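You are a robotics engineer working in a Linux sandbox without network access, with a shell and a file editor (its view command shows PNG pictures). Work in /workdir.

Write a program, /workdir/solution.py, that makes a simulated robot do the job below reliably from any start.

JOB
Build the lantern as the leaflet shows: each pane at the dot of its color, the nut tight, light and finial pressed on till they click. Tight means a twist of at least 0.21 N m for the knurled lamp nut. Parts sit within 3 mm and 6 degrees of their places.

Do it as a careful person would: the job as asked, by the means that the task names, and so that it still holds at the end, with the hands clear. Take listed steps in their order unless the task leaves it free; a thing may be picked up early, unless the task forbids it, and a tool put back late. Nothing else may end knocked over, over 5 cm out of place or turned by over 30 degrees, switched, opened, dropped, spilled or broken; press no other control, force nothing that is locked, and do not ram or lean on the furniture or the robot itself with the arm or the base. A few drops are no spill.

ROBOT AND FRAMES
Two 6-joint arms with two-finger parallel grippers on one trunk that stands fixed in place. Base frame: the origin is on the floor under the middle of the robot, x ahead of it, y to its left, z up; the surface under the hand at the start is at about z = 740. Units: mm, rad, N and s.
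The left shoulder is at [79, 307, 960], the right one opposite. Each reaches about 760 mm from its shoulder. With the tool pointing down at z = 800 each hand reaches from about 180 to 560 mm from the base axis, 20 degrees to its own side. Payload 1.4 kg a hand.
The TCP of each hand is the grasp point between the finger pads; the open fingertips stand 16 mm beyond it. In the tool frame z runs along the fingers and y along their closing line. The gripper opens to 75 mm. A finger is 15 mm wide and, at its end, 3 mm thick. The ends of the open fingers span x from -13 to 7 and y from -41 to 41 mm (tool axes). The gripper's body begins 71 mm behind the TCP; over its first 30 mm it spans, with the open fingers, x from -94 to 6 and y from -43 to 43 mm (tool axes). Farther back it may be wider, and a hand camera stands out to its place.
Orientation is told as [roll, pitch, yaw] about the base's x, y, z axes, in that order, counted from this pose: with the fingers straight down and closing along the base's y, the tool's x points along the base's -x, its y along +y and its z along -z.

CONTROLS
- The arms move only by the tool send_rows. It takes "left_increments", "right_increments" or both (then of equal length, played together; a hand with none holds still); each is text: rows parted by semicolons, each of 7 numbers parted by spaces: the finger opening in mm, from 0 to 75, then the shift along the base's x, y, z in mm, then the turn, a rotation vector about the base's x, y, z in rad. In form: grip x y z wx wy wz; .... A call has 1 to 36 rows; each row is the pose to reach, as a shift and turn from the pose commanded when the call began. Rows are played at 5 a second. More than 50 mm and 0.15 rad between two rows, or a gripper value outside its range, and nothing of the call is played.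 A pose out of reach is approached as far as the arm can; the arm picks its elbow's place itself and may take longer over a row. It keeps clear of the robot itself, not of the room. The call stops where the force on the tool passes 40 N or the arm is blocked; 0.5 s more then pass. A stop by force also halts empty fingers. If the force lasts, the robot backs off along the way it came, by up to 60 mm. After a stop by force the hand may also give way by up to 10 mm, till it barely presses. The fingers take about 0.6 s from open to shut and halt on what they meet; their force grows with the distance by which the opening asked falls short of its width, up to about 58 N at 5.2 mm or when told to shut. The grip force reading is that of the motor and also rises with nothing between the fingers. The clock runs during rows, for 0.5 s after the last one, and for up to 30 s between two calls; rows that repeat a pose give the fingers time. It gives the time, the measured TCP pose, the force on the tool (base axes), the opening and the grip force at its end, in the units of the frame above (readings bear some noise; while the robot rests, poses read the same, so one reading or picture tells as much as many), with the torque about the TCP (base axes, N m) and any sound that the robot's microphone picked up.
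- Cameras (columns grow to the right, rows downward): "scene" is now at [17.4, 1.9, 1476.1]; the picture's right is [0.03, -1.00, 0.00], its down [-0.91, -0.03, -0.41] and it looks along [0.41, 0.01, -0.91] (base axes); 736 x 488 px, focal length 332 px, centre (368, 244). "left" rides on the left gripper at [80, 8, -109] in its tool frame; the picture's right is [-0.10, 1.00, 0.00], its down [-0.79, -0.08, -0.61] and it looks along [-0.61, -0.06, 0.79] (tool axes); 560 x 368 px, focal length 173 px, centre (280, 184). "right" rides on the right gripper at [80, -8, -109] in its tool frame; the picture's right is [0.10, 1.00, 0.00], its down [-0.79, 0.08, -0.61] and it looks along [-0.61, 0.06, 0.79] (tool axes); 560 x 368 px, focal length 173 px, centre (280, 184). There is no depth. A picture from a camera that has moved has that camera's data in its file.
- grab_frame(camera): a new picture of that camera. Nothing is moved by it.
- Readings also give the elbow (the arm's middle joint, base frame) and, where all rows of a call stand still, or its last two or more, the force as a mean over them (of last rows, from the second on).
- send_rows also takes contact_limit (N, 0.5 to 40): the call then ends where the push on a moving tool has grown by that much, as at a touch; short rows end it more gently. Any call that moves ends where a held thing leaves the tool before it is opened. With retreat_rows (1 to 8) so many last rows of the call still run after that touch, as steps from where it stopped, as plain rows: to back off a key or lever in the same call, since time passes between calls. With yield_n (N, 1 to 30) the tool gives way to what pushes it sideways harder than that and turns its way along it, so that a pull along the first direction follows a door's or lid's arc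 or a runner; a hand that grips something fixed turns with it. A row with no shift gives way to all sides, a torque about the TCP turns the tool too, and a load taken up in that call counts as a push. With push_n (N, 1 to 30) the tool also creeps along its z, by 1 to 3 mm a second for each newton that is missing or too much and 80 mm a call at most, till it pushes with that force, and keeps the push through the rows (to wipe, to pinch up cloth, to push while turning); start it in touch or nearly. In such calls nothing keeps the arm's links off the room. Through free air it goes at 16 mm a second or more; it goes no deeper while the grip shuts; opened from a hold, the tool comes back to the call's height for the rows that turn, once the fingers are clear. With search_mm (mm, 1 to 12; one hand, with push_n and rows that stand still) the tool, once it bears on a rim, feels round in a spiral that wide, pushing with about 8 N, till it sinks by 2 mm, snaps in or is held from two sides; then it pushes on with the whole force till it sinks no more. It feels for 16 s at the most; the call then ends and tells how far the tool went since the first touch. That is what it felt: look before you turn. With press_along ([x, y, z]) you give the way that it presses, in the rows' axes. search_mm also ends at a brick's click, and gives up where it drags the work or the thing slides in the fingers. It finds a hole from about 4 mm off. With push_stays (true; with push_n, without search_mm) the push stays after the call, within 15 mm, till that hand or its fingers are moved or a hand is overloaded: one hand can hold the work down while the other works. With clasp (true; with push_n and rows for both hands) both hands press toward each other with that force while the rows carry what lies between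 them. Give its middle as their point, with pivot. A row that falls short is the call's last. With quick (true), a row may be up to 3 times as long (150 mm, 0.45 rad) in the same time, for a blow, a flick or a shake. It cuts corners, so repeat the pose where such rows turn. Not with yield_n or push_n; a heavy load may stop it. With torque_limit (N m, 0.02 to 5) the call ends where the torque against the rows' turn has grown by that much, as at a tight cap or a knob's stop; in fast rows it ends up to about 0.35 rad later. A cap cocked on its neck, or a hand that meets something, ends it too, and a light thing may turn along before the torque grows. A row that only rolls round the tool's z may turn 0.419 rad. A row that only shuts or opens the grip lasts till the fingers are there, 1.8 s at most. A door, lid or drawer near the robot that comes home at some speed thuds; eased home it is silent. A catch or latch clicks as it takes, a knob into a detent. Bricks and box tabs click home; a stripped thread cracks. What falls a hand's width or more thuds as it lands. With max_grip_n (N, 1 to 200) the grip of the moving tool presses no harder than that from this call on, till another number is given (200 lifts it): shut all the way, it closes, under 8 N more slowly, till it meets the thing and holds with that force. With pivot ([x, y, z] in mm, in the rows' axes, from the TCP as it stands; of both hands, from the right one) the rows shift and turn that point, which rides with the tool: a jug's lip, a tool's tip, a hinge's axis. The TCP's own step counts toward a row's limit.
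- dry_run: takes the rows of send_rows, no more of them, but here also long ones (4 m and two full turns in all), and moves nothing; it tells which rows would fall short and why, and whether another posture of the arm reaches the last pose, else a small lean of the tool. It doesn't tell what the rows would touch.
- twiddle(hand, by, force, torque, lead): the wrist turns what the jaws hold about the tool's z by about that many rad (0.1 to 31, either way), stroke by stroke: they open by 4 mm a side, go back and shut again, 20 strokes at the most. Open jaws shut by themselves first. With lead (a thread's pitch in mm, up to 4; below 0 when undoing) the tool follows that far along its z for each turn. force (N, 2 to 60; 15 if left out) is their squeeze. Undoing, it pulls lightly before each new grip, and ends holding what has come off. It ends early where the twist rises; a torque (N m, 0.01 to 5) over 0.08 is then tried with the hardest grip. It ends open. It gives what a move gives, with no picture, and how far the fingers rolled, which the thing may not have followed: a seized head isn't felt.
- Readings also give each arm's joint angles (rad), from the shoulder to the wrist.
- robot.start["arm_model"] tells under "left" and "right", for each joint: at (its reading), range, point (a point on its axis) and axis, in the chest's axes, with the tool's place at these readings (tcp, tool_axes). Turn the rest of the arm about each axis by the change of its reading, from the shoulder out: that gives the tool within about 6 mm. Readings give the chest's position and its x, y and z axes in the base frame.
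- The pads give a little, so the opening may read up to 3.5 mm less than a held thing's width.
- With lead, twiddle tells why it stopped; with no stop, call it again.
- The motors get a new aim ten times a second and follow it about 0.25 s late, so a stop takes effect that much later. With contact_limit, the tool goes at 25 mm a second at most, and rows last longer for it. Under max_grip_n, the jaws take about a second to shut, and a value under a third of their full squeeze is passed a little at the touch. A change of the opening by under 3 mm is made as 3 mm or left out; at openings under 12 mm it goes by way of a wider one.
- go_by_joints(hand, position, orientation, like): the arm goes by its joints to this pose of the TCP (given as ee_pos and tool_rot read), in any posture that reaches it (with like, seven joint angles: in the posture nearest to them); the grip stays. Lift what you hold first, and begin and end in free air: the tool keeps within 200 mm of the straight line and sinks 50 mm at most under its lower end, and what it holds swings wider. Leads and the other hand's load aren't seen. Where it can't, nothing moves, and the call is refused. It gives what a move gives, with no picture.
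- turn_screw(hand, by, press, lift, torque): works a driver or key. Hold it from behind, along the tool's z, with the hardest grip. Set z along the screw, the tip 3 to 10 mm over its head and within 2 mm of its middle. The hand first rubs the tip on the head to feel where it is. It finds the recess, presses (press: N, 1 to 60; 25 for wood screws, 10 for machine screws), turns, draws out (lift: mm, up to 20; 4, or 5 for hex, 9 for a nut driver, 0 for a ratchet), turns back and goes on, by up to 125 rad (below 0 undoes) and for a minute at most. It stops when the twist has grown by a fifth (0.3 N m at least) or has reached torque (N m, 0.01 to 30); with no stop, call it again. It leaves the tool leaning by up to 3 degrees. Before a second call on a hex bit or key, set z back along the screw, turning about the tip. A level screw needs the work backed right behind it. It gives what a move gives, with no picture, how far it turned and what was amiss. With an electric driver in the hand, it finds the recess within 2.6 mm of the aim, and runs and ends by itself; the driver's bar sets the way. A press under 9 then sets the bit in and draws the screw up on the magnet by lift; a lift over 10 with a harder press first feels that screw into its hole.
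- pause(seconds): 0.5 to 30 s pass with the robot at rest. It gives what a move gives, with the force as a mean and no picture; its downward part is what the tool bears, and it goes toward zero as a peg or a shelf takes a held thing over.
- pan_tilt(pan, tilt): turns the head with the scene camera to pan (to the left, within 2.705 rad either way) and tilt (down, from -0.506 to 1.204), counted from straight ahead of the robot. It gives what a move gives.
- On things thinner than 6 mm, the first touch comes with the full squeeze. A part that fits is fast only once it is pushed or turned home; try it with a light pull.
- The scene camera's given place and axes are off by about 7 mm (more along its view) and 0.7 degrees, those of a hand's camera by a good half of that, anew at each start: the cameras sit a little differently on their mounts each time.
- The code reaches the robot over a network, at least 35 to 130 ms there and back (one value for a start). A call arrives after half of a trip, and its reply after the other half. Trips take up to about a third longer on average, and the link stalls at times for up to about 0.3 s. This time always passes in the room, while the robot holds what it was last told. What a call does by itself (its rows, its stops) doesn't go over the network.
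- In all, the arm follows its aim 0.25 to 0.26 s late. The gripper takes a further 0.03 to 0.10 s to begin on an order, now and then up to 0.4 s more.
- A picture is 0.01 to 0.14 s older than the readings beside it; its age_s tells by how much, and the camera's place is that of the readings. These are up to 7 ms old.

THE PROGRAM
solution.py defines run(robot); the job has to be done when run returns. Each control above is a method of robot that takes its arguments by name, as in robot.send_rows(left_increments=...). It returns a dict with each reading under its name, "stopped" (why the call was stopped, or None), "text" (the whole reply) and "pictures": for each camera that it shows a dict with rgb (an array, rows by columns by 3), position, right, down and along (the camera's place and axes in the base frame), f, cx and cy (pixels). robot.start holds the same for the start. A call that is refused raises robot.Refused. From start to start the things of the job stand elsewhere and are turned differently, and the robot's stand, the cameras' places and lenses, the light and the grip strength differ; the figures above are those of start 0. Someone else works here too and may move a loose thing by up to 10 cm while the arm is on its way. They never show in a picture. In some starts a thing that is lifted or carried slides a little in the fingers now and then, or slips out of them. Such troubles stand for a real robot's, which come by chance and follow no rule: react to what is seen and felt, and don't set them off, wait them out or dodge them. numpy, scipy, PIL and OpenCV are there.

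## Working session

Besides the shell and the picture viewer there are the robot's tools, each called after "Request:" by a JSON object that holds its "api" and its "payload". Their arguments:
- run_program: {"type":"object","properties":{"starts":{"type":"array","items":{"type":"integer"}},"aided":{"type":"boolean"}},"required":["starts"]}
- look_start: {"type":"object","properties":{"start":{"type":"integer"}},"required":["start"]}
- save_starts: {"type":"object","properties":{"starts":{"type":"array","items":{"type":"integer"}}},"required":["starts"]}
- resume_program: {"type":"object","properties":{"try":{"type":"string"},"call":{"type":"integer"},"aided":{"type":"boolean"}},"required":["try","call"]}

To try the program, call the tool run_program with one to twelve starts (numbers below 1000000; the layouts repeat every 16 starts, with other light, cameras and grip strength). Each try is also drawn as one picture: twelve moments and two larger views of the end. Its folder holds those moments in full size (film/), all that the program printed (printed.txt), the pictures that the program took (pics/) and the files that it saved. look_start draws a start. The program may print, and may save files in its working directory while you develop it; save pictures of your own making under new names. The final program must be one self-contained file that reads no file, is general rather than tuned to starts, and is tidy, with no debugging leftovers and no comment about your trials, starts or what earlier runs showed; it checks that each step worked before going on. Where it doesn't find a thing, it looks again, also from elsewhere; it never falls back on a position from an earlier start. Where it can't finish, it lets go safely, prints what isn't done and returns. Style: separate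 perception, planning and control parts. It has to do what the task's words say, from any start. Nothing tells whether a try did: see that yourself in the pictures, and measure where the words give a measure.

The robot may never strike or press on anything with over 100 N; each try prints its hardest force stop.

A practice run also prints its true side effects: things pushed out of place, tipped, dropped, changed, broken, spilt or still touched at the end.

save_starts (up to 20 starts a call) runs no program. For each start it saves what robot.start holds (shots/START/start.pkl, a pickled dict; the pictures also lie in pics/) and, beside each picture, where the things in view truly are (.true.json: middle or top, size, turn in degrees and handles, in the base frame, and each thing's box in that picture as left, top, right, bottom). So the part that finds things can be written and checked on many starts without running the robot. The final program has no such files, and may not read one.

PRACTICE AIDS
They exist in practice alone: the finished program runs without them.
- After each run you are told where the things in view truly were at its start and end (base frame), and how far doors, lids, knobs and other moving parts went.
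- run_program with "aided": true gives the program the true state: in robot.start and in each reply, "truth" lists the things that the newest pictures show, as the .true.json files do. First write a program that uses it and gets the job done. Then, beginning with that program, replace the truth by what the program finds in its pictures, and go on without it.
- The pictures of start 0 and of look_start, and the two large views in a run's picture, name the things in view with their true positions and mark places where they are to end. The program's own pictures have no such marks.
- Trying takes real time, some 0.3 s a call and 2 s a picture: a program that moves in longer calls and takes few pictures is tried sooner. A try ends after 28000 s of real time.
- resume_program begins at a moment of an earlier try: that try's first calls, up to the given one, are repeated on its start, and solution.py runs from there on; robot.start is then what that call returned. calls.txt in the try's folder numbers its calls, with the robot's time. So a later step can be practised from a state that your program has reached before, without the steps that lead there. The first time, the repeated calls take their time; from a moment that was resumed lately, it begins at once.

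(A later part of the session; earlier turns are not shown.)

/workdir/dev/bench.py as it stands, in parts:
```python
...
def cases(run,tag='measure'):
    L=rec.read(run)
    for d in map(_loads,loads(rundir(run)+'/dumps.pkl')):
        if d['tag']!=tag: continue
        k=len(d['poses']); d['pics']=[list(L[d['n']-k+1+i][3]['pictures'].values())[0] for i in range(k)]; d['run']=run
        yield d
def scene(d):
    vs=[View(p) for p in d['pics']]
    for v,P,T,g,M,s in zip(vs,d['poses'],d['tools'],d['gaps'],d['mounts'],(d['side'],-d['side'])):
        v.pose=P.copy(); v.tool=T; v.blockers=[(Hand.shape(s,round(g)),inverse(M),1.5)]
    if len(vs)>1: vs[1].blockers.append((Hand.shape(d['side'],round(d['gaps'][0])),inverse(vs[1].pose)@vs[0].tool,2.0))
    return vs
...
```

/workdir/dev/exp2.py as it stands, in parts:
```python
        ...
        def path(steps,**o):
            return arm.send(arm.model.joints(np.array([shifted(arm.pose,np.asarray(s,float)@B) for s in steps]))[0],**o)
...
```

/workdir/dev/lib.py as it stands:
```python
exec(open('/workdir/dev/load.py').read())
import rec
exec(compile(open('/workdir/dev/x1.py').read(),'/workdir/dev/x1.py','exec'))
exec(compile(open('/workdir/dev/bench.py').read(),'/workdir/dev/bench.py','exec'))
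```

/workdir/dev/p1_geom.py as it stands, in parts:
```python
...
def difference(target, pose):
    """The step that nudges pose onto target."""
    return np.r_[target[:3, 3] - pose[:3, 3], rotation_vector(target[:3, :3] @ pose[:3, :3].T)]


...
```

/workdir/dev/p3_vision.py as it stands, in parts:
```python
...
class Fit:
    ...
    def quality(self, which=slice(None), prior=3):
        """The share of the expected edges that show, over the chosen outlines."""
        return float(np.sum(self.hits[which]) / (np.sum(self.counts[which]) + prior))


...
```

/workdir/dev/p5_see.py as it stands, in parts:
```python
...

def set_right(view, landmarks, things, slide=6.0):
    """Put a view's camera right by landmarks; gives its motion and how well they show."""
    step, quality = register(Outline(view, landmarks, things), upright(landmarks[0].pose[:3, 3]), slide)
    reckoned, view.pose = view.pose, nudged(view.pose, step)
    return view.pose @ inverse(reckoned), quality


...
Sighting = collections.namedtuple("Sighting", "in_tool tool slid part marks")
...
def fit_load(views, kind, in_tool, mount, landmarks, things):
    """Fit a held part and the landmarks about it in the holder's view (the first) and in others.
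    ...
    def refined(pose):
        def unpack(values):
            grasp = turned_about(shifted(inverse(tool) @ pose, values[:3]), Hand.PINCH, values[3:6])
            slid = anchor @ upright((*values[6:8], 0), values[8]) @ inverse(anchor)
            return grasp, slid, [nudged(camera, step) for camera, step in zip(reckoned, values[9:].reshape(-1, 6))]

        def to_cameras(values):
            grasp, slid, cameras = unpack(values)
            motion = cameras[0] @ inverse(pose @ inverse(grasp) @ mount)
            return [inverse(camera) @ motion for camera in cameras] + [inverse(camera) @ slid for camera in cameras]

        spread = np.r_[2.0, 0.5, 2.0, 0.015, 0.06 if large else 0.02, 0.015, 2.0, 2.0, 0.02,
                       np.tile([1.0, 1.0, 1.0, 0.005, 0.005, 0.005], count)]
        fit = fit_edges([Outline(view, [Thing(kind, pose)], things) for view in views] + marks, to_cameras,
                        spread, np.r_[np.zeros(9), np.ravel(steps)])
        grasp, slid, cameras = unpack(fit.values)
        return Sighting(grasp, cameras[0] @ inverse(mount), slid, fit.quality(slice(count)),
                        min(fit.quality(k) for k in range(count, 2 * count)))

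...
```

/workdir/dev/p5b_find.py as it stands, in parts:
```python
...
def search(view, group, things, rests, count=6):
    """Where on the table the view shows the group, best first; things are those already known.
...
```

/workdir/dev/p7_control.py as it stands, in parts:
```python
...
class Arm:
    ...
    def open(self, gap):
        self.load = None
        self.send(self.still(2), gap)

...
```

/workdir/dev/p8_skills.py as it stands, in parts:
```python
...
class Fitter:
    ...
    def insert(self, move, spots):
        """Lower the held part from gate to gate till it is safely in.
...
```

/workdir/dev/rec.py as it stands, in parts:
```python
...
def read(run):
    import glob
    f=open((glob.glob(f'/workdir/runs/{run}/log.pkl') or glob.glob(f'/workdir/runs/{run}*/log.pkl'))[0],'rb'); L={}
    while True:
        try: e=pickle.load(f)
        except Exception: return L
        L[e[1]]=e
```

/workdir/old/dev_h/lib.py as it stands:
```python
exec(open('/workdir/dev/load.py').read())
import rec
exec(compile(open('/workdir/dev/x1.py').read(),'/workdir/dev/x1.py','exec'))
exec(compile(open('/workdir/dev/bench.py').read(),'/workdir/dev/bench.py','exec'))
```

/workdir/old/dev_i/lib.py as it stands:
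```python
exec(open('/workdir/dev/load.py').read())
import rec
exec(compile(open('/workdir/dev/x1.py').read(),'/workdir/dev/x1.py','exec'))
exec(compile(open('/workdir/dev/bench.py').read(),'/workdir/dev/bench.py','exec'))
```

View /workdir/tmp/o.png

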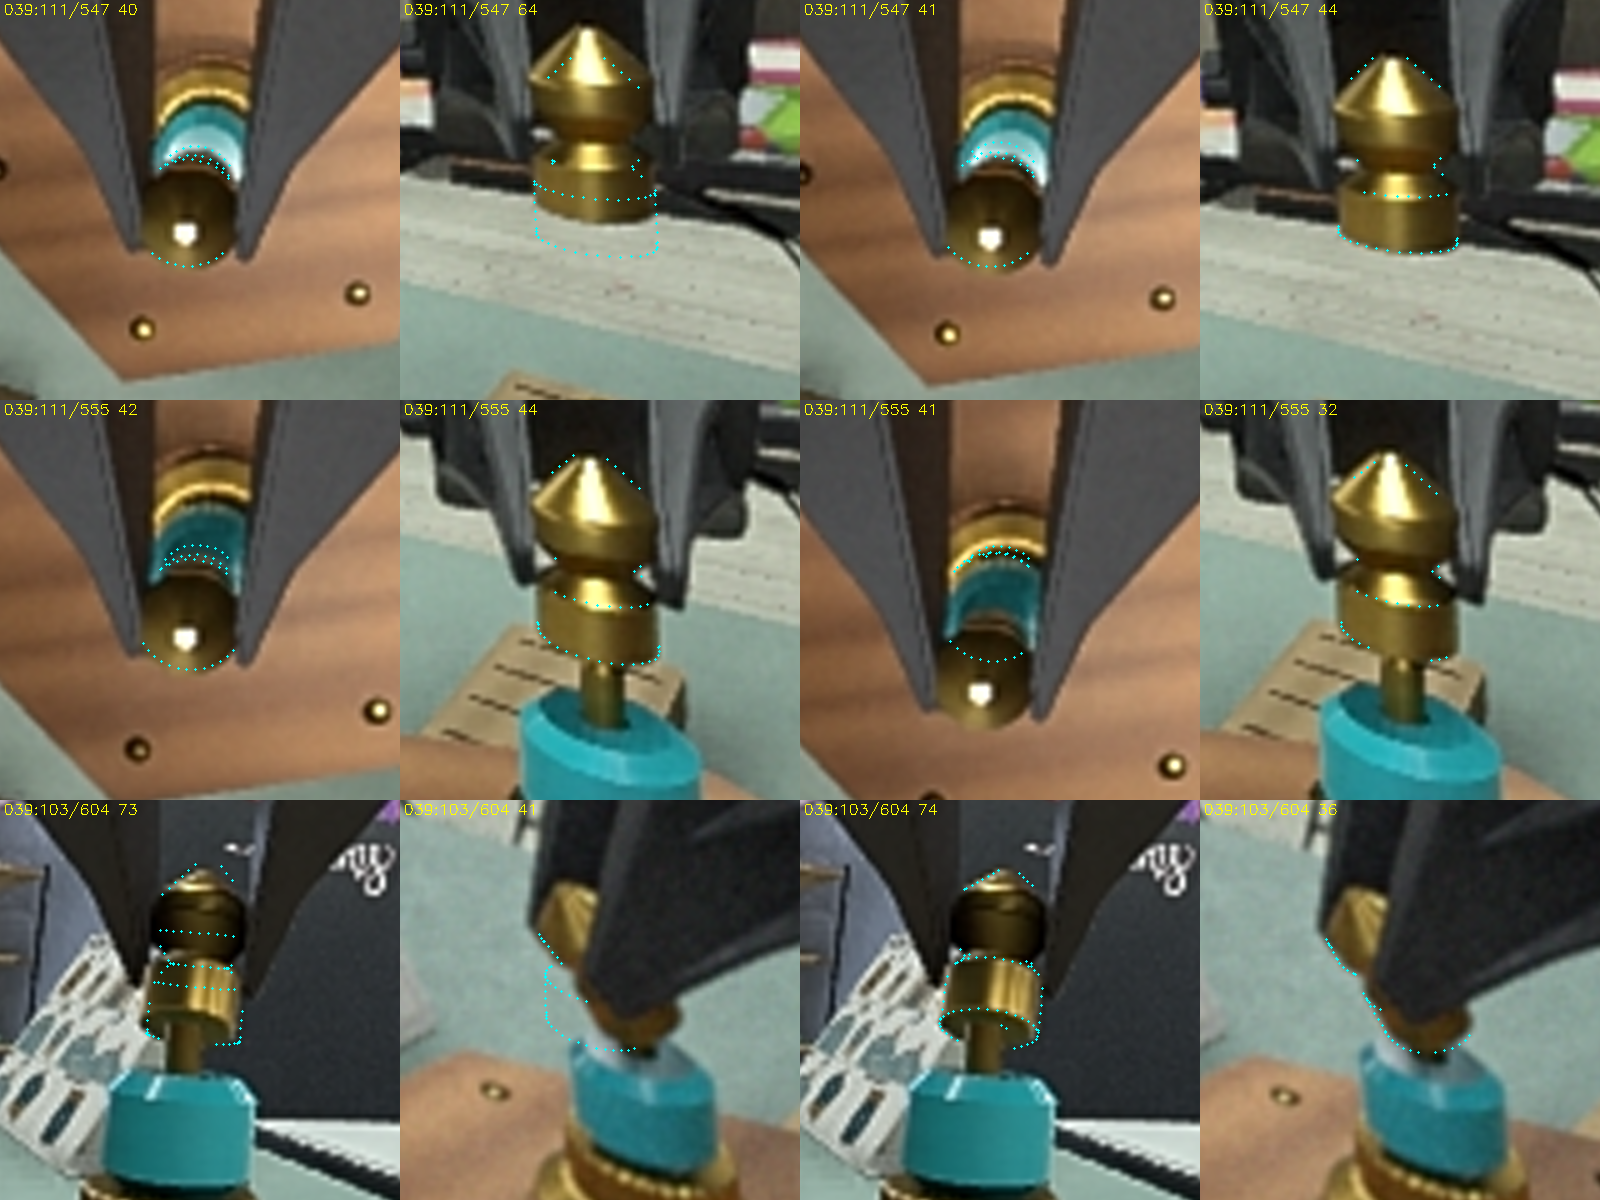

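```bash
cd /workdir; cat > tmp/c3.py <<'E'
import sys; sys.path.insert(0,'/workdir/dev')
src=open('/workdir/dev/p5_see.py').read()
from lib import *
import lib
src=src.replace("        return Sighting(grasp, cam","        print('   cand',difference(grasp,in_tool).round(2)[[0,2,4]],'q %.2f'%fit.quality(slice(count)),fit.hits[:count].round(0),fit.counts[:count])\n        return Sighting(grasp, cam")
exec(src,lib.__dict__)
for a in sys.argv[1:]:
    run,n=a.split('/'); run=run.replace(':','_start')
    for d in cases(run,'measure'):
        if d['n']!=int(n): continue
        print(a); lib.fit_load(scene(d),d['kind'],d['in_tool'],d['mounts'][0],d['landmarks'],d['things'])
E
python tmp/c3.py 039:111/547 039:111/555 038:63/575
python - <<'E'
import re,glob,collections,numpy as np
R=collections.defaultdict(list)
for f in sorted(glob.glob('runs/03[789]_*/trace.txt')):
    L=[re.sub(r' +',' ',l).replace('[ ','[').replace(' ]',']') for l in open(f) if 'stopped:' not in l[:20] and 'settle' not in l]
    for i,l in enumerate(L):
        if ' MOVE ' in l: kind=l.split()[3]
        m=re.search(r'\] sank (\S+) \[(\S+) (\S+) (\S+)\] F \[(\S+) (\S+) (\S+)\]',l)
        if m and ' align ' in L[i-1]:
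            g=float(L[i-1].split()[2]); g={10:10.5,28:28.5,168:167.5,72:71.5,50:49.5,8:8.5,6:5.5 if kind=='nut' else 6,152:151.5}.get(g,g)
            nxt=' '.join(L[i+1:i+8]).split('align')[0]
            R[kind].append((float(m[4])-(g-4),float(m[7]),'felt' in nxt,'blocked' in nxt))
for k,v in R.items():
    v=np.array(v); print(k,len(v))
    for lo,hi in ((-9,.6),(.6,1.2),(1.2,1.7),(1.7,2.2),(2.2,99)):
        s=v[(v[:,0]>=lo)&(v[:,0]<hi)]
        print('   ',lo,hi,'low F: n %d felt %d blocked %d'%((s[:,1]<5.5).sum(),*s[s[:,1]<5.5][:,2:].sum(0)),'| high F: n %d felt %d blocked %d'%((s[:,1]>=5.5).sum(),*s[s[:,1]>=5.5][:,2:].sum(0)))
E
```

```text
039:111/547
   cand [ 3.07 -3.64  0.  ] q 0.48 [16. 32.] [43 54]
   cand [ 1.94 -4.8  -0.01] q 0.57 [20. 34.] [42 49]
   cand [ 2.73 -3.92  0.01] q 0.51 [18. 31.] [44 51]
   cand [ 0.48 -7.09 -0.19] q 0.54 [18. 28.] [42 38]
   cand [ 1.84 -5.01 -0.02] q 0.60 [21. 33.] [42 44]
   cand [ 4.03 -7.64 -0.01] q 0.31 [22.  6.] [46 41]
   cand [ 1.71 -4.83 -0.02] q 0.59 [20. 37.] [40 54]
   cand [ 4.3  -8.09 -0.01] q 0.29 [23.  6.] [51 45]
   cand [-1.73 -0.55 -0.01] q 0.24 [16. 10.] [41 62]
   cand [  6.65 -11.39  -0.  ] q 0.32 [21. 14.] [55 52]
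039:111/555
   cand [ 0.02  0.52 -0.  ] q 0.46 [14. 27.] [44 44]
   cand [ 0.02  0.52 -0.  ] q 0.46 [14. 27.] [44 44]
   cand [-10.05  -4.45   0.01] q 0.51 [21. 17.] [38 34]
   cand [ 0.02  0.52 -0.  ] q 0.46 [14. 27.] [44 44]
   cand [-9.85 -4.36  0.01] q 0.46 [19. 17.] [41 34]
   cand [-9.01 -5.45  0.01] q 0.40 [21.  8.] [42 29]
   cand [-10.97  -3.12   0.01] q 0.36 [18. 12.] [39 41]
   cand [-7.26 -8.12  0.01] q 0.29 [16.  6.] [41 34]
   cand [-13.56  -0.26   0.01] q 0.36 [17. 14.] [39 45]
   cand [ -4.85 -10.95   0.01] q 0.38 [17. 12.] [41 32]
038:63/575
   cand [ 2.16 -4.63 -0.01] q 0.55 [20. 38.] [45 58]
   cand [-3.45 -8.13  0.  ] q 0.53 [17. 25.] [38 38]
   cand [ 2.14 -4.83 -0.01] q 0.57 [21. 36.] [46 51]
   cand [ 2.13 -4.83 -0.01] q 0.55 [21. 35.] [46 53]
   cand [ 2.1  -4.91 -0.02] q 0.58 [20. 36.] [42 50]
   cand [ 4.16 -7.67 -0.  ] q 0.32 [21. 11.] [48 49]
   cand [ 0.38 -2.64 -0.01] q 0.29 [18. 10.] [41 55]
   cand [ 4.32 -7.82 -0.  ] q 0.34 [23. 12.] [52 51]
   cand [-1.48 -0.54 -0.01] q 0.27 [13. 14.] [39 60]
   cand [  6.7  -11.36   0.  ] q 0.30 [18. 17.] [57 54]
light 72
    -9 0.6 low F: n 50 felt 5 blocked 0 | high F: n 0 felt 0 blocked 0
    0.6 1.2 low F: n 10 felt 2 blocked 0 | high F: n 0 felt 0 blocked 0
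    1.2 1.7 low F: n 7 felt 0 blocked 0 | high F: n 0 felt 0 blocked 0
    1.7 2.2 low F: n 1 felt 0 blocked 0 | high F: n 0 felt 0 blocked 0
    2.2 99 low F: n 2 felt 1 blocked 0 | high F: n 2 felt 2 blocked 0
tube 83
    -9 0.6 low F: n 56 felt 0 blocked 0 | high F: n 0 felt 0 blocked 0
    0.6 1.2 low F: n 12 felt 0 blocked 0 | high F: n 0 felt 0 blocked 0
    1.2 1.7 low F: n 5 felt 0 blocked 0 | high F: n 0 felt 0 blocked 0
    1.7 2.2 low F: n 0 felt 0 blocked 0 | high F: n 0 felt 0 blocked 0
    2.2 99 low F: n 1 felt 0 blocked 1 | high F: n 9 felt 0 blocked 9
post 217
    -9 0.6 low F: n 108 felt 0 blocked 0 | high F: n 0 felt 0 blocked 0
    0.6 1.2 low F: n 49 felt 0 blocked 0 | high F: n 9 felt 0 blocked 0
    1.2 1.7 low F: n 22 felt 0 blocked 0 | high F: n 8 felt 1 blocked 0
    1.7 2.2 low F: n 11 felt 1 blocked 0 | high F: n 4 felt 1 blocked 0
    2.2 99 low F: n 5 felt 4 blocked 0 | high F: n 1 felt 1 blocked 1
pane 285
    -9 0.6 low F: n 145 felt 0 blocked 2 | high F: n 0 felt 0 blocked 0
    0.6 1.2 low F: n 56 felt 0 blocked 1 | high F: n 0 felt 0 blocked 0
    1.2 1.7 low F: n 26 felt 0 blocked 0 | high F: n 0 felt 0 blocked 0
    1.7 2.2 low F: n 13 felt 0 blocked 0 | high F: n 0 felt 0 blocked 0
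    2.2 99 low F: n 35 felt 0 blocked 35 | high F: n 10 felt 0 blocked 10
roof 74
    -9 0.6 low F: n 44 felt 15 blocked 0 | high F: n 0 felt 0 blocked 0
    0.6 1.2 low F: n 14 felt 4 blocked 0 | high F: n 0 felt 0 blocked 0
    1.2 1.7 low F: n 9 felt 2 blocked 0 | high F: n 0 felt 0 blocked 0
    1.7 2.2 low F: n 4 felt 1 blocked 0 | high F: n 0 felt 0 blocked 0
    2.2 99 low F: n 2 felt 0 blocked 0 | high F: n 1 felt 1 blocked 0
cap 60
    -9 0.6 low F: n 32 felt 5 blocked 0 | high F: n 0 felt 0 blocked 0
    0.6 1.2 low F: n 10 felt 0 blocked 0 | high F: n 0 felt 0 blocked 0
    1.2 1.7 low F: n 6 felt 0 blocked 0 | high F: n 0 felt 0 blocked 0
    1.7 2.2 low F: n 3 felt 0 blocked 1 | high F: n 0 felt 0 blocked 0
    2.2 99 low F: n 9 felt 5 blocked 0 | high F: n 0 felt 0 blocked 0
nut 64
    -9 0.6 low F: n 34 felt 4 blocked 0 | high F: n 1 felt 0 blocked 0
    0.6 1.2 low F: n 17 felt 5 blocked 2 | high F: n 0 felt 0 blocked 0
    1.2 1.7 low F: n 7 felt 0 blocked 1 | high F: n 0 felt 0 blocked 0
    1.7 2.2 low F: n 1 felt 0 blocked 0 | high F: n 0 felt 0 blocked 0
    2.2 99 low F: n 3 felt 2 blocked 0 | high F: n 1 felt 1 blocked 0
bead 35
    -9 0.6 low F: n 13 felt 0 blocked 0 | high F: n 0 felt 0 blocked 0
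    0.6 1.2 low F: n 10 felt 0 blocked 0 | high F: n 0 felt 0 blocked 0
    1.2 1.7 low F: n 4 felt 0 blocked 0 | high F: n 0 felt 0 blocked 0
    1.7 2.2 low F: n 3 felt 1 blocked 0 | high F: n 1 felt 0 blocked 0
    2.2 99 low F: n 4 felt 2 blocked 0 | high F: n 0 felt 0 blocked 0
finial 46
    -9 0.6 low F: n 12 felt 0 blocked 0 | high F: n 0 felt 0 blocked 0
    0.6 1.2 low F: n 6 felt 0 blocked 0 | high F: n 0 felt 0 blocked 0
    1.2 1.7 low F: n 4 felt 0 blocked 0 | high F: n 1 felt 0 blocked 0
    1.7 2.2 low F: n 1 felt 0 blocked 0 | high F: n 5 felt 0 blocked 1
    2.2 99 low F: n 13 felt 10 blocked 2 | high F: n 4 felt 4 blocked 0
```

```bash
cd /workdir; ls; wc -l dev/p*.py; cat dev/p8_skills.py | head -420
```

```text
dev
mruns
old
pics
runs
shots
solution.py
start0
tmp
   243 dev/p1_geom.py
   223 dev/p2_arm.py
   199 dev/p3_vision.py
   223 dev/p4_parts.py
   171 dev/p5_see.py
   204 dev/p5b_find.py
   458 dev/p6_plan.py
   216 dev/p7_control.py
   580 dev/p8_skills.py
   141 dev/p9_job.py
  2658 total


# =============================================================================
# Control, part 2: moving both arms, and looking about.
# =============================================================================

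class Mover:
    """Takes the arms from one free pose to another."""

    SPEED = 235.0

    def __init__(self, link, world):
        self.link, self.world = link, world

    def try_go(self, goals, grips=None, landing=None):
        """Move one or both arms to their goals, at the same time where they can; tells whether there was a way."""
        grips = {arm: (grips or {}).get(arm, arm.grip) for arm in goals}
        gaps = {arm: arm.gap if arm.load else grips[arm] for arm in goals}
        routes = plan_routes(self.world, goals, gaps)
        if routes is None:
            return False
        rows = {arm: np.vstack([arm.still(2 * (arm.gap > gaps[arm] + 16)), arm.rows(legs, self.SPEED, arm is landing)])
                for arm, legs in routes.items()}
        if len(rows) == 2:
            second = list(rows)[1]
            delay = least_delay(*(arm_balls(arm, rows[arm], gaps[arm], arm.carried) for arm in rows))
            rows[second] = np.vstack([second.still(delay), rows[second]])
        note('  go', [(arm.name, len(routes[arm]), len(rows[arm])) for arm in rows])
        for arm in rows:
            arm.drift = np.eye(4)
        self.link.play({arm: arm.track(rows[arm], grips[arm]) for arm in rows})
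        return True

    def go(self, arm, tool, grip=None, work=None, spots=()):
        """Move an arm; tells whether the other one has gone to one of the spots meanwhile.

        work are the poses that the arm will need next: it lands, and the other arm makes room for them.
        """
        other, landing = self.world.other(arm), None if work is None else arm
        grips = {} if grip is None else {arm: grip}
        for spot in itertools.islice(spots, 3):
            if self.try_go({arm: tool} if np.allclose(spot, other.pose) else {other: spot, arm: tool}, grips, landing):
                return True
        needs = arm_balls(arm, arm.model.joints(np.array([tool] if work is None else work))[0], Hand.OPEN, arm.carried)
        in_the_way = distances_between(needs, arm_balls(other, other.angles, other.gap, other.carried)).min() < 20
        if (in_the_way or not self.try_go({arm: tool}, grips, landing)) \
                and not self.try_go({other: rest_pose(other), arm: tool}, grips, landing):
            self.rest()
            if not self.try_go({arm: tool}, grips, landing):
                raise Trouble(f"there is no free way for the {arm.name} arm")
        return False

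    def rest(self):
        """Take both arms out of the head camera's way."""
        away = [arm for arm in self.world.arms if length((arm.pose - rest_pose(arm))[:3, 3]) > 30]
        if away and not self.try_go({arm: rest_pose(arm) for arm in away}):
            raise Trouble("there is no free way to the rest poses")


class Scout:
    """Finds out where things are."""

    FOUND = {"pane rack": 0.2}
    SHOWS = 0.35

    def __init__(self, link, world, mover):
        self.link, self.world, self.mover = link, world, mover
        self.head_error = np.eye(4)
        self.views = []

    def survey(self):
        """Find the kit, and calibrate both arms on its base."""
        world = self.world
        for arm in world.arms:
            fit = fit_mount(View(self.link.readings["pictures"][arm.name]), arm.side, arm.gap)
            arm.model.set_mount(fit.values, fit.covariance)
            note('mount', arm.name, fit.quality(), fit.values[:3])
        world.things.append(Thing("unseen", np.eye(4)))
        self.mover.rest()
        world.things.pop()
        groups = {kind: as_delivered(kind) for kind in LOOKS if kind not in ("post", "pane")}
        world.places += [thing.place for group in groups.values() for thing in group[1:]]
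        base = groups["base"][0]
        self.find_base(base)
        world.things.append(Thing("leaflet", find_leaflet(self.views[0])))
        missing = [group for group in list(groups.values())[1:] if not self.identify(self.views[0], group, 1)]
        close = [view for arm in world.arms for view in self.calibrate(arm, base)]
        for group in missing:
            self.look_for(group, rests=1)
        self.match_panes(base, close[::3])
        return base

    def overview(self, pan=0.0):
        self.mover.rest()
        self.link.call("pan_tilt", pan=pan, tilt=1.15)
        view = self.link.picture("scene")
        view.pose = self.head_error @ view.pose
        return view

    def find_base(self, base):
        """Find the base with the head camera, and by its size put that camera's height right."""
        for pan in (0.0, 0.5, -0.5):
            view = self.overview(pan)
            if self.identify(view, [base], 1):
                motion, _ = locate([view], [base], [], 2.0, spread=(4, 4, 15, 0.01, 0.01, 0.03))
                self.head_error = frame(-UP * ((motion @ base.pose)[2, 3] - base.pose[2, 3]))
                view.pose, base.pose = self.head_error @ view.pose, levelled(motion, base.pose) @ base.pose
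                return self.keep(view)
        raise Trouble("the base is nowhere to be seen")

    def keep(self, view):
        self.views.append(view)
        seen = shows(view, SPOTS, self.world.standing())
        self.world.bare[seen] |= view.sample(view.colours.bare.astype(np.float32), view.project(SPOTS[seen])) > 0.5

    def calibrate(self, arm, base):
        """Look at the base in several postures, to learn where the arm truly is; gives the views."""
        views = []
        for _ in range(3):
            for tools in calibration_spots(arm, base):
                if len(tools) and self.world.room(arm, arm.model.joints(tools[0])[0], Hand.OPEN, others=World.NOBODY) > 20:
                    self.mover.go(arm, tools[0])
                    view = arm.picture()
                    seen, quality = sight(view, base, self.world.standing(), (9 if len(views) < 2 else 4) * DEG)
                    miss = length((view.pose @ seen - base.pose)[:3, 3])
                    note('cal', arm.name, quality, difference(view.pose @ seen, base.pose))
                    if quality > 0.45 and miss < (70 if len(views) < 2 else 25):
                        arm.model.learn(view.angles, seen, base.pose)
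                        view.pose = base.pose @ inverse(seen)
                        views.append(view)
            if len(views) >= 7:
                return views
            self.look_again(base)
        raise Trouble(f"the {arm.name} camera does not see the base well enough")

    def match_panes(self, base, views):
        """Note for each pane the dot of its colour."""
        world = self.world
        panes, dots = world.of_kind("pane"), dot_hues(views, base, world.standing())
        group, views = world.group(panes[0]), []
        for attempt in range(4):
            view = self.look_at(panes[2 + attempt].middle + UP * 50) if attempt else self.views[0]
            if view and set_right(view, group, world.standing())[1] > 0.25:
                views.append(view)
                order, lead = match_hues(pane_hues(views, panes, world.standing()), dots)
                note('hues', pane_hues(views, panes, world.standing()) / DEG, dots / DEG, order, lead)
                if lead > 0.2:
                    break
        if not views:
            raise Trouble("the colours of the panes cannot be seen")
        for pane, dot in zip(panes, order):
            pane.dot = dot

    def look_at(self, point):
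        """A close picture of a point by the nearer free hand, or None."""
        for arm in sorted(self.world.arms, key=lambda arm: length(point - arm.model.linkage.root)):
            for tool in itertools.islice(look_spots(self.world, arm, point), 0 if arm.load else 3):
                if self.mover.try_go({arm: tool}) or self.mover.try_go({self.world.other(arm): rest_pose(self.world.other(arm)), arm: tool}):
                    return arm.picture()
        return None

    def identify(self, view, group, rests=None):
        """Search one view for a group of things on the table, and note where it is; tells whether it was found."""
        world, thing = self.world, group[0]
        finds = weigh(search(view, group, world.standing(group), LOOKS[thing.kind][1][:rests]), thing)
        note('search', thing.kind, [round(find.score, 2) for find in finds[:4]], finds[0].pose[:3, 3] if finds else '')
        if not finds or finds[0].score < self.FOUND.get(thing.kind, 0.3):
            return False
        move_all(group, finds[0].pose @ inverse(thing.pose))
        world.things += [member for member in group if member not in world.things]
        thing.place, thing.seated = None, False
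        clear = view.focal < 250 and all(finds[0].score > find.score + 0.08 for find in finds[1:])
        thing.sure = clear or thing.kind not in ("finial", "post") or finds[0].score > 0.8
        return True

    def find_in_place(self, view, thing):
        """Check whether a part that got lost has dropped into a place near by."""
        world = self.world
        for place in world.places:
            if place.kind == thing.kind and world.is_free(place) and length((place.pose - thing.pose)[:2, 3]) < 30:
                landmarks, others = world.group(place.carrier), world.standing([thing])
                if set_right(view, landmarks, others)[1] > self.SHOWS:
                    lowest = np.clip((thing.pose - place.pose)[2, 3], NUT_SEAT - THREAD_START, 0)
                    pose, quality = fit_seated([view], Thing(thing.kind, place.pose), others,
                                               place.hitches(lowest, place.entry + 2))
                    note('in place?', quality, (pose - place.pose)[:3, 3])
                    if quality > 0.45:
                        thing.pose, thing.place, thing.sure = pose, place, True
                        thing.seated = pose[2, 3] - place.pose[2, 3] < place.slack and not HANDLING[thing.kind].clicks
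                        return True
        return False

    def look_again(self, thing):
        """Find a part or a fixture that is not where it was believed to be."""
        thing.place, self.views = None, []
        self.look_for(self.world.group(thing), thing.middle)

    def look_for(self, group, near=None, rests=None):
        """Search the table for a group of things, first where it is likeliest."""
        world, thing = self.world, group[0]
        chance = np.ones(len(SPOTS)) if near is None else 0.003 + np.exp(-((SPOTS - near)[:, :2] ** 2).sum(axis=1) / 90 ** 2)
        chance *= world.clearance(SPOTS + UP * 5, group) > 5
        neighbours, taken = cdist(SPOTS, SPOTS) < 110, len(self.views)
        for index in range(taken + 14):
            if index >= taken:
                point = SPOTS[np.argmax((neighbours @ chance) * (chance > 0.1 * chance.max()) + chance)]
                from_head = near is not None and index == (0 if thing.shape.radius > 70 else 2)
                view = self.overview() if from_head else self.look_at(point)
                chance[np.linalg.norm(SPOTS - point, axis=1) < 50] *= 1.0 if from_head else 0.1
                if view is None:
                    continue
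                self.keep(view)
            view = self.views[min(index, len(self.views) - 1)]
            if near is not None and self.find_in_place(view, thing) or self.identify(view, group, rests):
                if thing.sure or near is None:
                    return
                chance = 0.003 + np.exp(-((SPOTS - thing.middle)[:, :2] ** 2).sum(axis=1) / 40 ** 2)
                continue
            things, points = world.standing(group), SPOTS + UP * 5
            from_afar = np.linalg.norm(points - view.pose[:3, 3], axis=1) > 330
            chance *= np.where(patches(view, thing.kind, things, points), np.where(from_afar, 30.0, 0.3),
                               np.where(shows(view, points, things), 0.02, 1.0))
        raise Trouble(f"the {thing.kind} is nowhere to be seen")


# =============================================================================
# Control, part 3: fitting parts. While one hand works, the other one's camera watches from the side.
# =============================================================================

class Fitter:
    """Picks parts and sets them in their places."""

    SHOWS = 0.3
    ABOVE, BELOW = 3.5, 4.0
    TRIES = 8

    def __init__(self, link, world, mover):
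        self.link, self.world, self.mover = link, world, mover
        self.watched = False

    @staticmethod
    def lose(thing):
        thing.sure, thing.hints = False, [hint for hint in thing.hints if hint.score < 0] + [Find(-0.2, thing.pose)]
        raise Trouble(f"the {thing.kind} is not where it was")

    def aim(self, arm, thing, radius):
        """Look at a thing from the hand above it, and put its pose and the arm's drift right."""
        view, things, group = arm.picture(), self.world.screens(), self.world.group(thing)
        view.pose = arm.drift @ view.pose
        round_one = len(group) == 1 and lean_of(thing.pose) < 0.3 and HANDLING[thing.kind].turns > 6
        turn = 0.0 if round_one else min(0.4 * radius / group[0].shape.radius, 0.25)
        dump('aim', self.world, arm, [view], thing=thing, radius=radius)
        spread = (3, 3, 2, 0.004, 0.004, 0.08)
        motion, fit = locate([view], group, things, radius, turn, spread)
        note('aim', thing.kind, fit.quality(), fit.counts, difference(motion @ thing.pose, thing.pose))
        if radius > 10 and group[0].kind == "post rack":
            half_turn = turned_about(np.eye(4), group[0].middle, UP * math.pi)
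            if locate([view], *moved(group, things, half_turn), radius, turn, spread)[1].quality() > fit.quality() + 0.08:
                move_all(group, half_turn)
                raise Trouble("the posts stand the other way round")
        if fit.quality() < (self.SHOWS if radius > 10 else 0.6 * self.SHOWS):
            if radius < 10 and fit.counts.sum() < 20:
                return
            self.lose(group[0])
        level = levelled(motion, group[0].pose)
        move_all(group, level)
        arm.drift, view.pose = level @ inverse(motion) @ arm.drift, level @ inverse(motion) @ view.pose
        if len(group) > 1:
            motion, fit = locate([view], [thing], things, 2.0, spread=(1, 1, 0.5, 0.015, 0.015, 0.03))
            note('  own', fit.quality(), fit.counts, difference(motion @ thing.pose, thing.pose))
            if fit.quality() > 0.7 * self.SHOWS:
                thing.pose = motion @ thing.pose
            elif radius > 10 and fit.counts.sum() > 20:
                self.lose(thing)

    def take(self, move, lift):
        """Close the hand on a part, with room above to lift it by so much."""
        arm, thing, grip = move.arm, move.thing, move.grip
        self.mover.go(arm, shifted(move.tool, UP * HOVER), opening(grip), column(move.tool, lift, 50))
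        self.watched = False
        grasp = inverse(thing.pose) @ move.tool
        self.aim(arm, thing, 14.0)
        arm.come_down(shifted(inverse(arm.drift) @ thing.pose @ grasp, UP * 9))
        self.aim(arm, thing, 4.0)
        arm.come_down(inverse(arm.drift) @ thing.pose @ grasp)
        arm.ease()
        miss = apply(inverse(arm.drift @ arm.pose) @ thing.pose @ grasp, Hand.PINCH) - Hand.PINCH
        if miss[2] > 4.5:
            note('short', miss, brief(arm))
            raise Trouble(f"the fingers do not get round the {thing.kind}")
        arm.send(arm.still(2), 0, max_grip_n=HANDLING[thing.kind].squeeze)
        note('shut', miss, brief(arm))
        if not max(1.2, grip.width - 5) < arm.gap < grip.width + 3:
            self.lose(thing)
        arm.load, arm.width, arm.in_tool = thing, arm.gap, shifted(inverse(grip.pose), miss * (1, 0, 1))
        thing.place, thing.seated, thing.hints = None, False, []

    def carry(self, move):
        """Bring a part to its place, set it in and let go."""
        lift = lift_for(move.thing)
        self.take(move, lift)
        move.thing.presses = 0
        move.arm.rise(lift)
        self.put(move)

    def put(self, move):
        arm, place, other = move.arm, move.place, self.world.other(move.arm)
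        tool = place.pose @ move.spin @ inverse(arm.in_tool)
        spots = watch_spots(self.world, arm, tool, place) if place.carrier else ()
        self.watched = self.mover.go(arm, shifted(tool, UP * (place.entry + 22)), None,
                                     column(tool, place.entry + 25, 50), spots)
        clicks = self.link.clicks
        if place.carrier:
            self.watched = self.watched or self.watch_from(other, spots)
            self.insert(move, spots)
            if HANDLING[place.kind].clicks or self.offset(move)[2] > 2.5:
                arm.press((6, 10, 14, 18) if HANDLING[place.kind].clicks else (8,), clicks)
            if self.link.clicks == clicks and not self.is_in(move):
                raise Trouble(f"the {place.kind} has missed its place")
        else:
            arm.lower(30)
        self.release(move, self.link.clicks > clicks)

    def press_home(self, move):
        """Take hold of a part that is in its place but not home, and press it down."""
        clicks = self.link.clicks
        self.take(move, HOVER)
        move.thing.presses += 1
        move.arm.press((10, 15, 20, 25, 30) if HANDLING[move.thing.kind].clicks else (8, 14), clicks)
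        self.release(move, self.link.clicks > clicks)

    def release(self, move, clicked=False):
        """Let go of the held part at its place, and see whether it sits there."""
        arm, thing, place = move.arm, move.thing, move.place
        thing.pose = place.pose @ move.spin
        thing.place, thing.sure = (place, True) if place.carrier else (None, False)
        arm.open(arm.gap + 16)
        arm.rise(HOVER)
        if place.carrier and HANDLING[thing.kind].clicks:
            note('clicked', clicked)
            thing.seated = clicked or self.seat_gap(arm, thing, place) < 1.2 * thing.presses > 0
        elif place.carrier:
            thing.seated = self.seat_gap(arm, thing, place) < place.slack

    def withdraw(self, move):
        """Take the hand up, with its part unless that has slipped out, is safely in or is stuck."""
        arm = move.arm
        if arm.load and arm.holds:
            if self.is_in(move):
                return self.release(move)
            if not arm.rise(np.clip(move.place.entry + 25 - self.offset(move)[2], HOVER, 200), contact_limit=22):
                return
        if arm.load:
            arm.load.pose, arm.load.sure = arm.load_pose, False
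        if not arm.grip:
            arm.open(arm.gap + 16)
        arm.rise(HOVER)

    def watch_from(self, watcher, spots, away=0.0):
        """Take the watching hand to the next of the spots that lies so far away; tells whether it got to one."""
        spots = (spot for spot in spots if length((spot - watcher.pose)[:3, 3]) >= away)
        return any(self.mover.try_go({watcher: spot}) for spot in itertools.islice(spots, 6))

    def pictures(self, arm):
        views = [arm.picture()]
        if self.watched:
            views.append(self.world.other(arm).picture())
            views[1].blockers.append((Hand.shape(arm.side, round(arm.gap)), inverse(views[1].pose) @ views[0].tool, 2.0))
        return views

    def measure(self, move):
        """See how the held part stands to its fixture, and put both and the arm's drift right."""
        arm, landmarks, views = move.arm, self.world.group(move.place.carrier), self.pictures(move.arm)
        dump('measure', self.world, arm, views, landmarks=landmarks, slide=0)
        seen = fit_load(views, move.thing.kind, arm.in_tool, arm.model.mount(), landmarks, self.world.standing())
        note('  measure', seen.part, seen.marks, 'slid', difference(seen.slid @ landmarks[0].pose, landmarks[0].pose)[[0, 1, 5]],
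             'dG', difference(seen.in_tool, arm.in_tool), 'drift', difference(seen.tool, views[0].tool)[:3])
        if seen.marks < 0.8 * self.SHOWS:
            self.lose(landmarks[0])
        if seen.part > np.clip(0.58 * seen.marks, self.SHOWS, 0.41):
            move_all(landmarks, levelled(seen.slid, landmarks[0].pose))
            arm.in_tool, arm.drift = seen.in_tool, seen.tool @ inverse(views[0].tool)
        elif not self.is_in(move):
            raise Trouble(f"the {move.thing.kind} has shifted in the hand")

    @staticmethod
    def offset(move):
        """How far the held part's tip is from where it is to end."""
        return apply(move.arm.load_pose, move.place.tip) - apply(move.place.pose, move.place.tip)

    def align(self, move, gate, bias):
        """Bring the held part just over a gate; tells whether it is seen to be in line with it."""
        arm, above = move.arm, UP * (gate.height + self.ABOVE) + bias
        for slack in (1.0, 1.25, 1.5, 1.75, 2.5):
            goal, miss = shifted(move.place.pose @ move.spin, above), self.offset(move) - above
            turn = length(difference(goal, arm.load_pose)[3:])
            note('align', round(gate.height), miss, difference(arm.load_pose, goal)[3:] / DEG)
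            if max(length(miss[:2]) / gate.tolerance, turn / DEG / max(1.0, gate.tolerance)) < slack \
                    and 1.5 - self.ABOVE < miss[2] < 15:
                return True
            arm.settle(inverse(arm.drift) @ goal @ inverse(arm.in_tool), apply(arm.in_tool, move.place.tip),
                       0.8 * gate.tolerance)
            self.measure(move)
        return False

    def sink(self, move, level):
        """Lower the held part to a level over its seat; tells whether it got there, or at least safely in."""
        move.arm.lower(self.offset(move)[2] - level)
        note('sank', round(level), self.offset(move), brief(move.arm))
        return self.is_down(move, level)

    def pass_gate(self, move, gate, end):
        """Try the gate with a short step, then go on down to the level end.

        What holds the part up may be the joints' friction only, so it gets a light push before the hand feels about.
        """
        arm = move.arm
        for level in (gate.height - self.BELOW, end):
            if not self.sink(move, level):
                if gate.feel:
```

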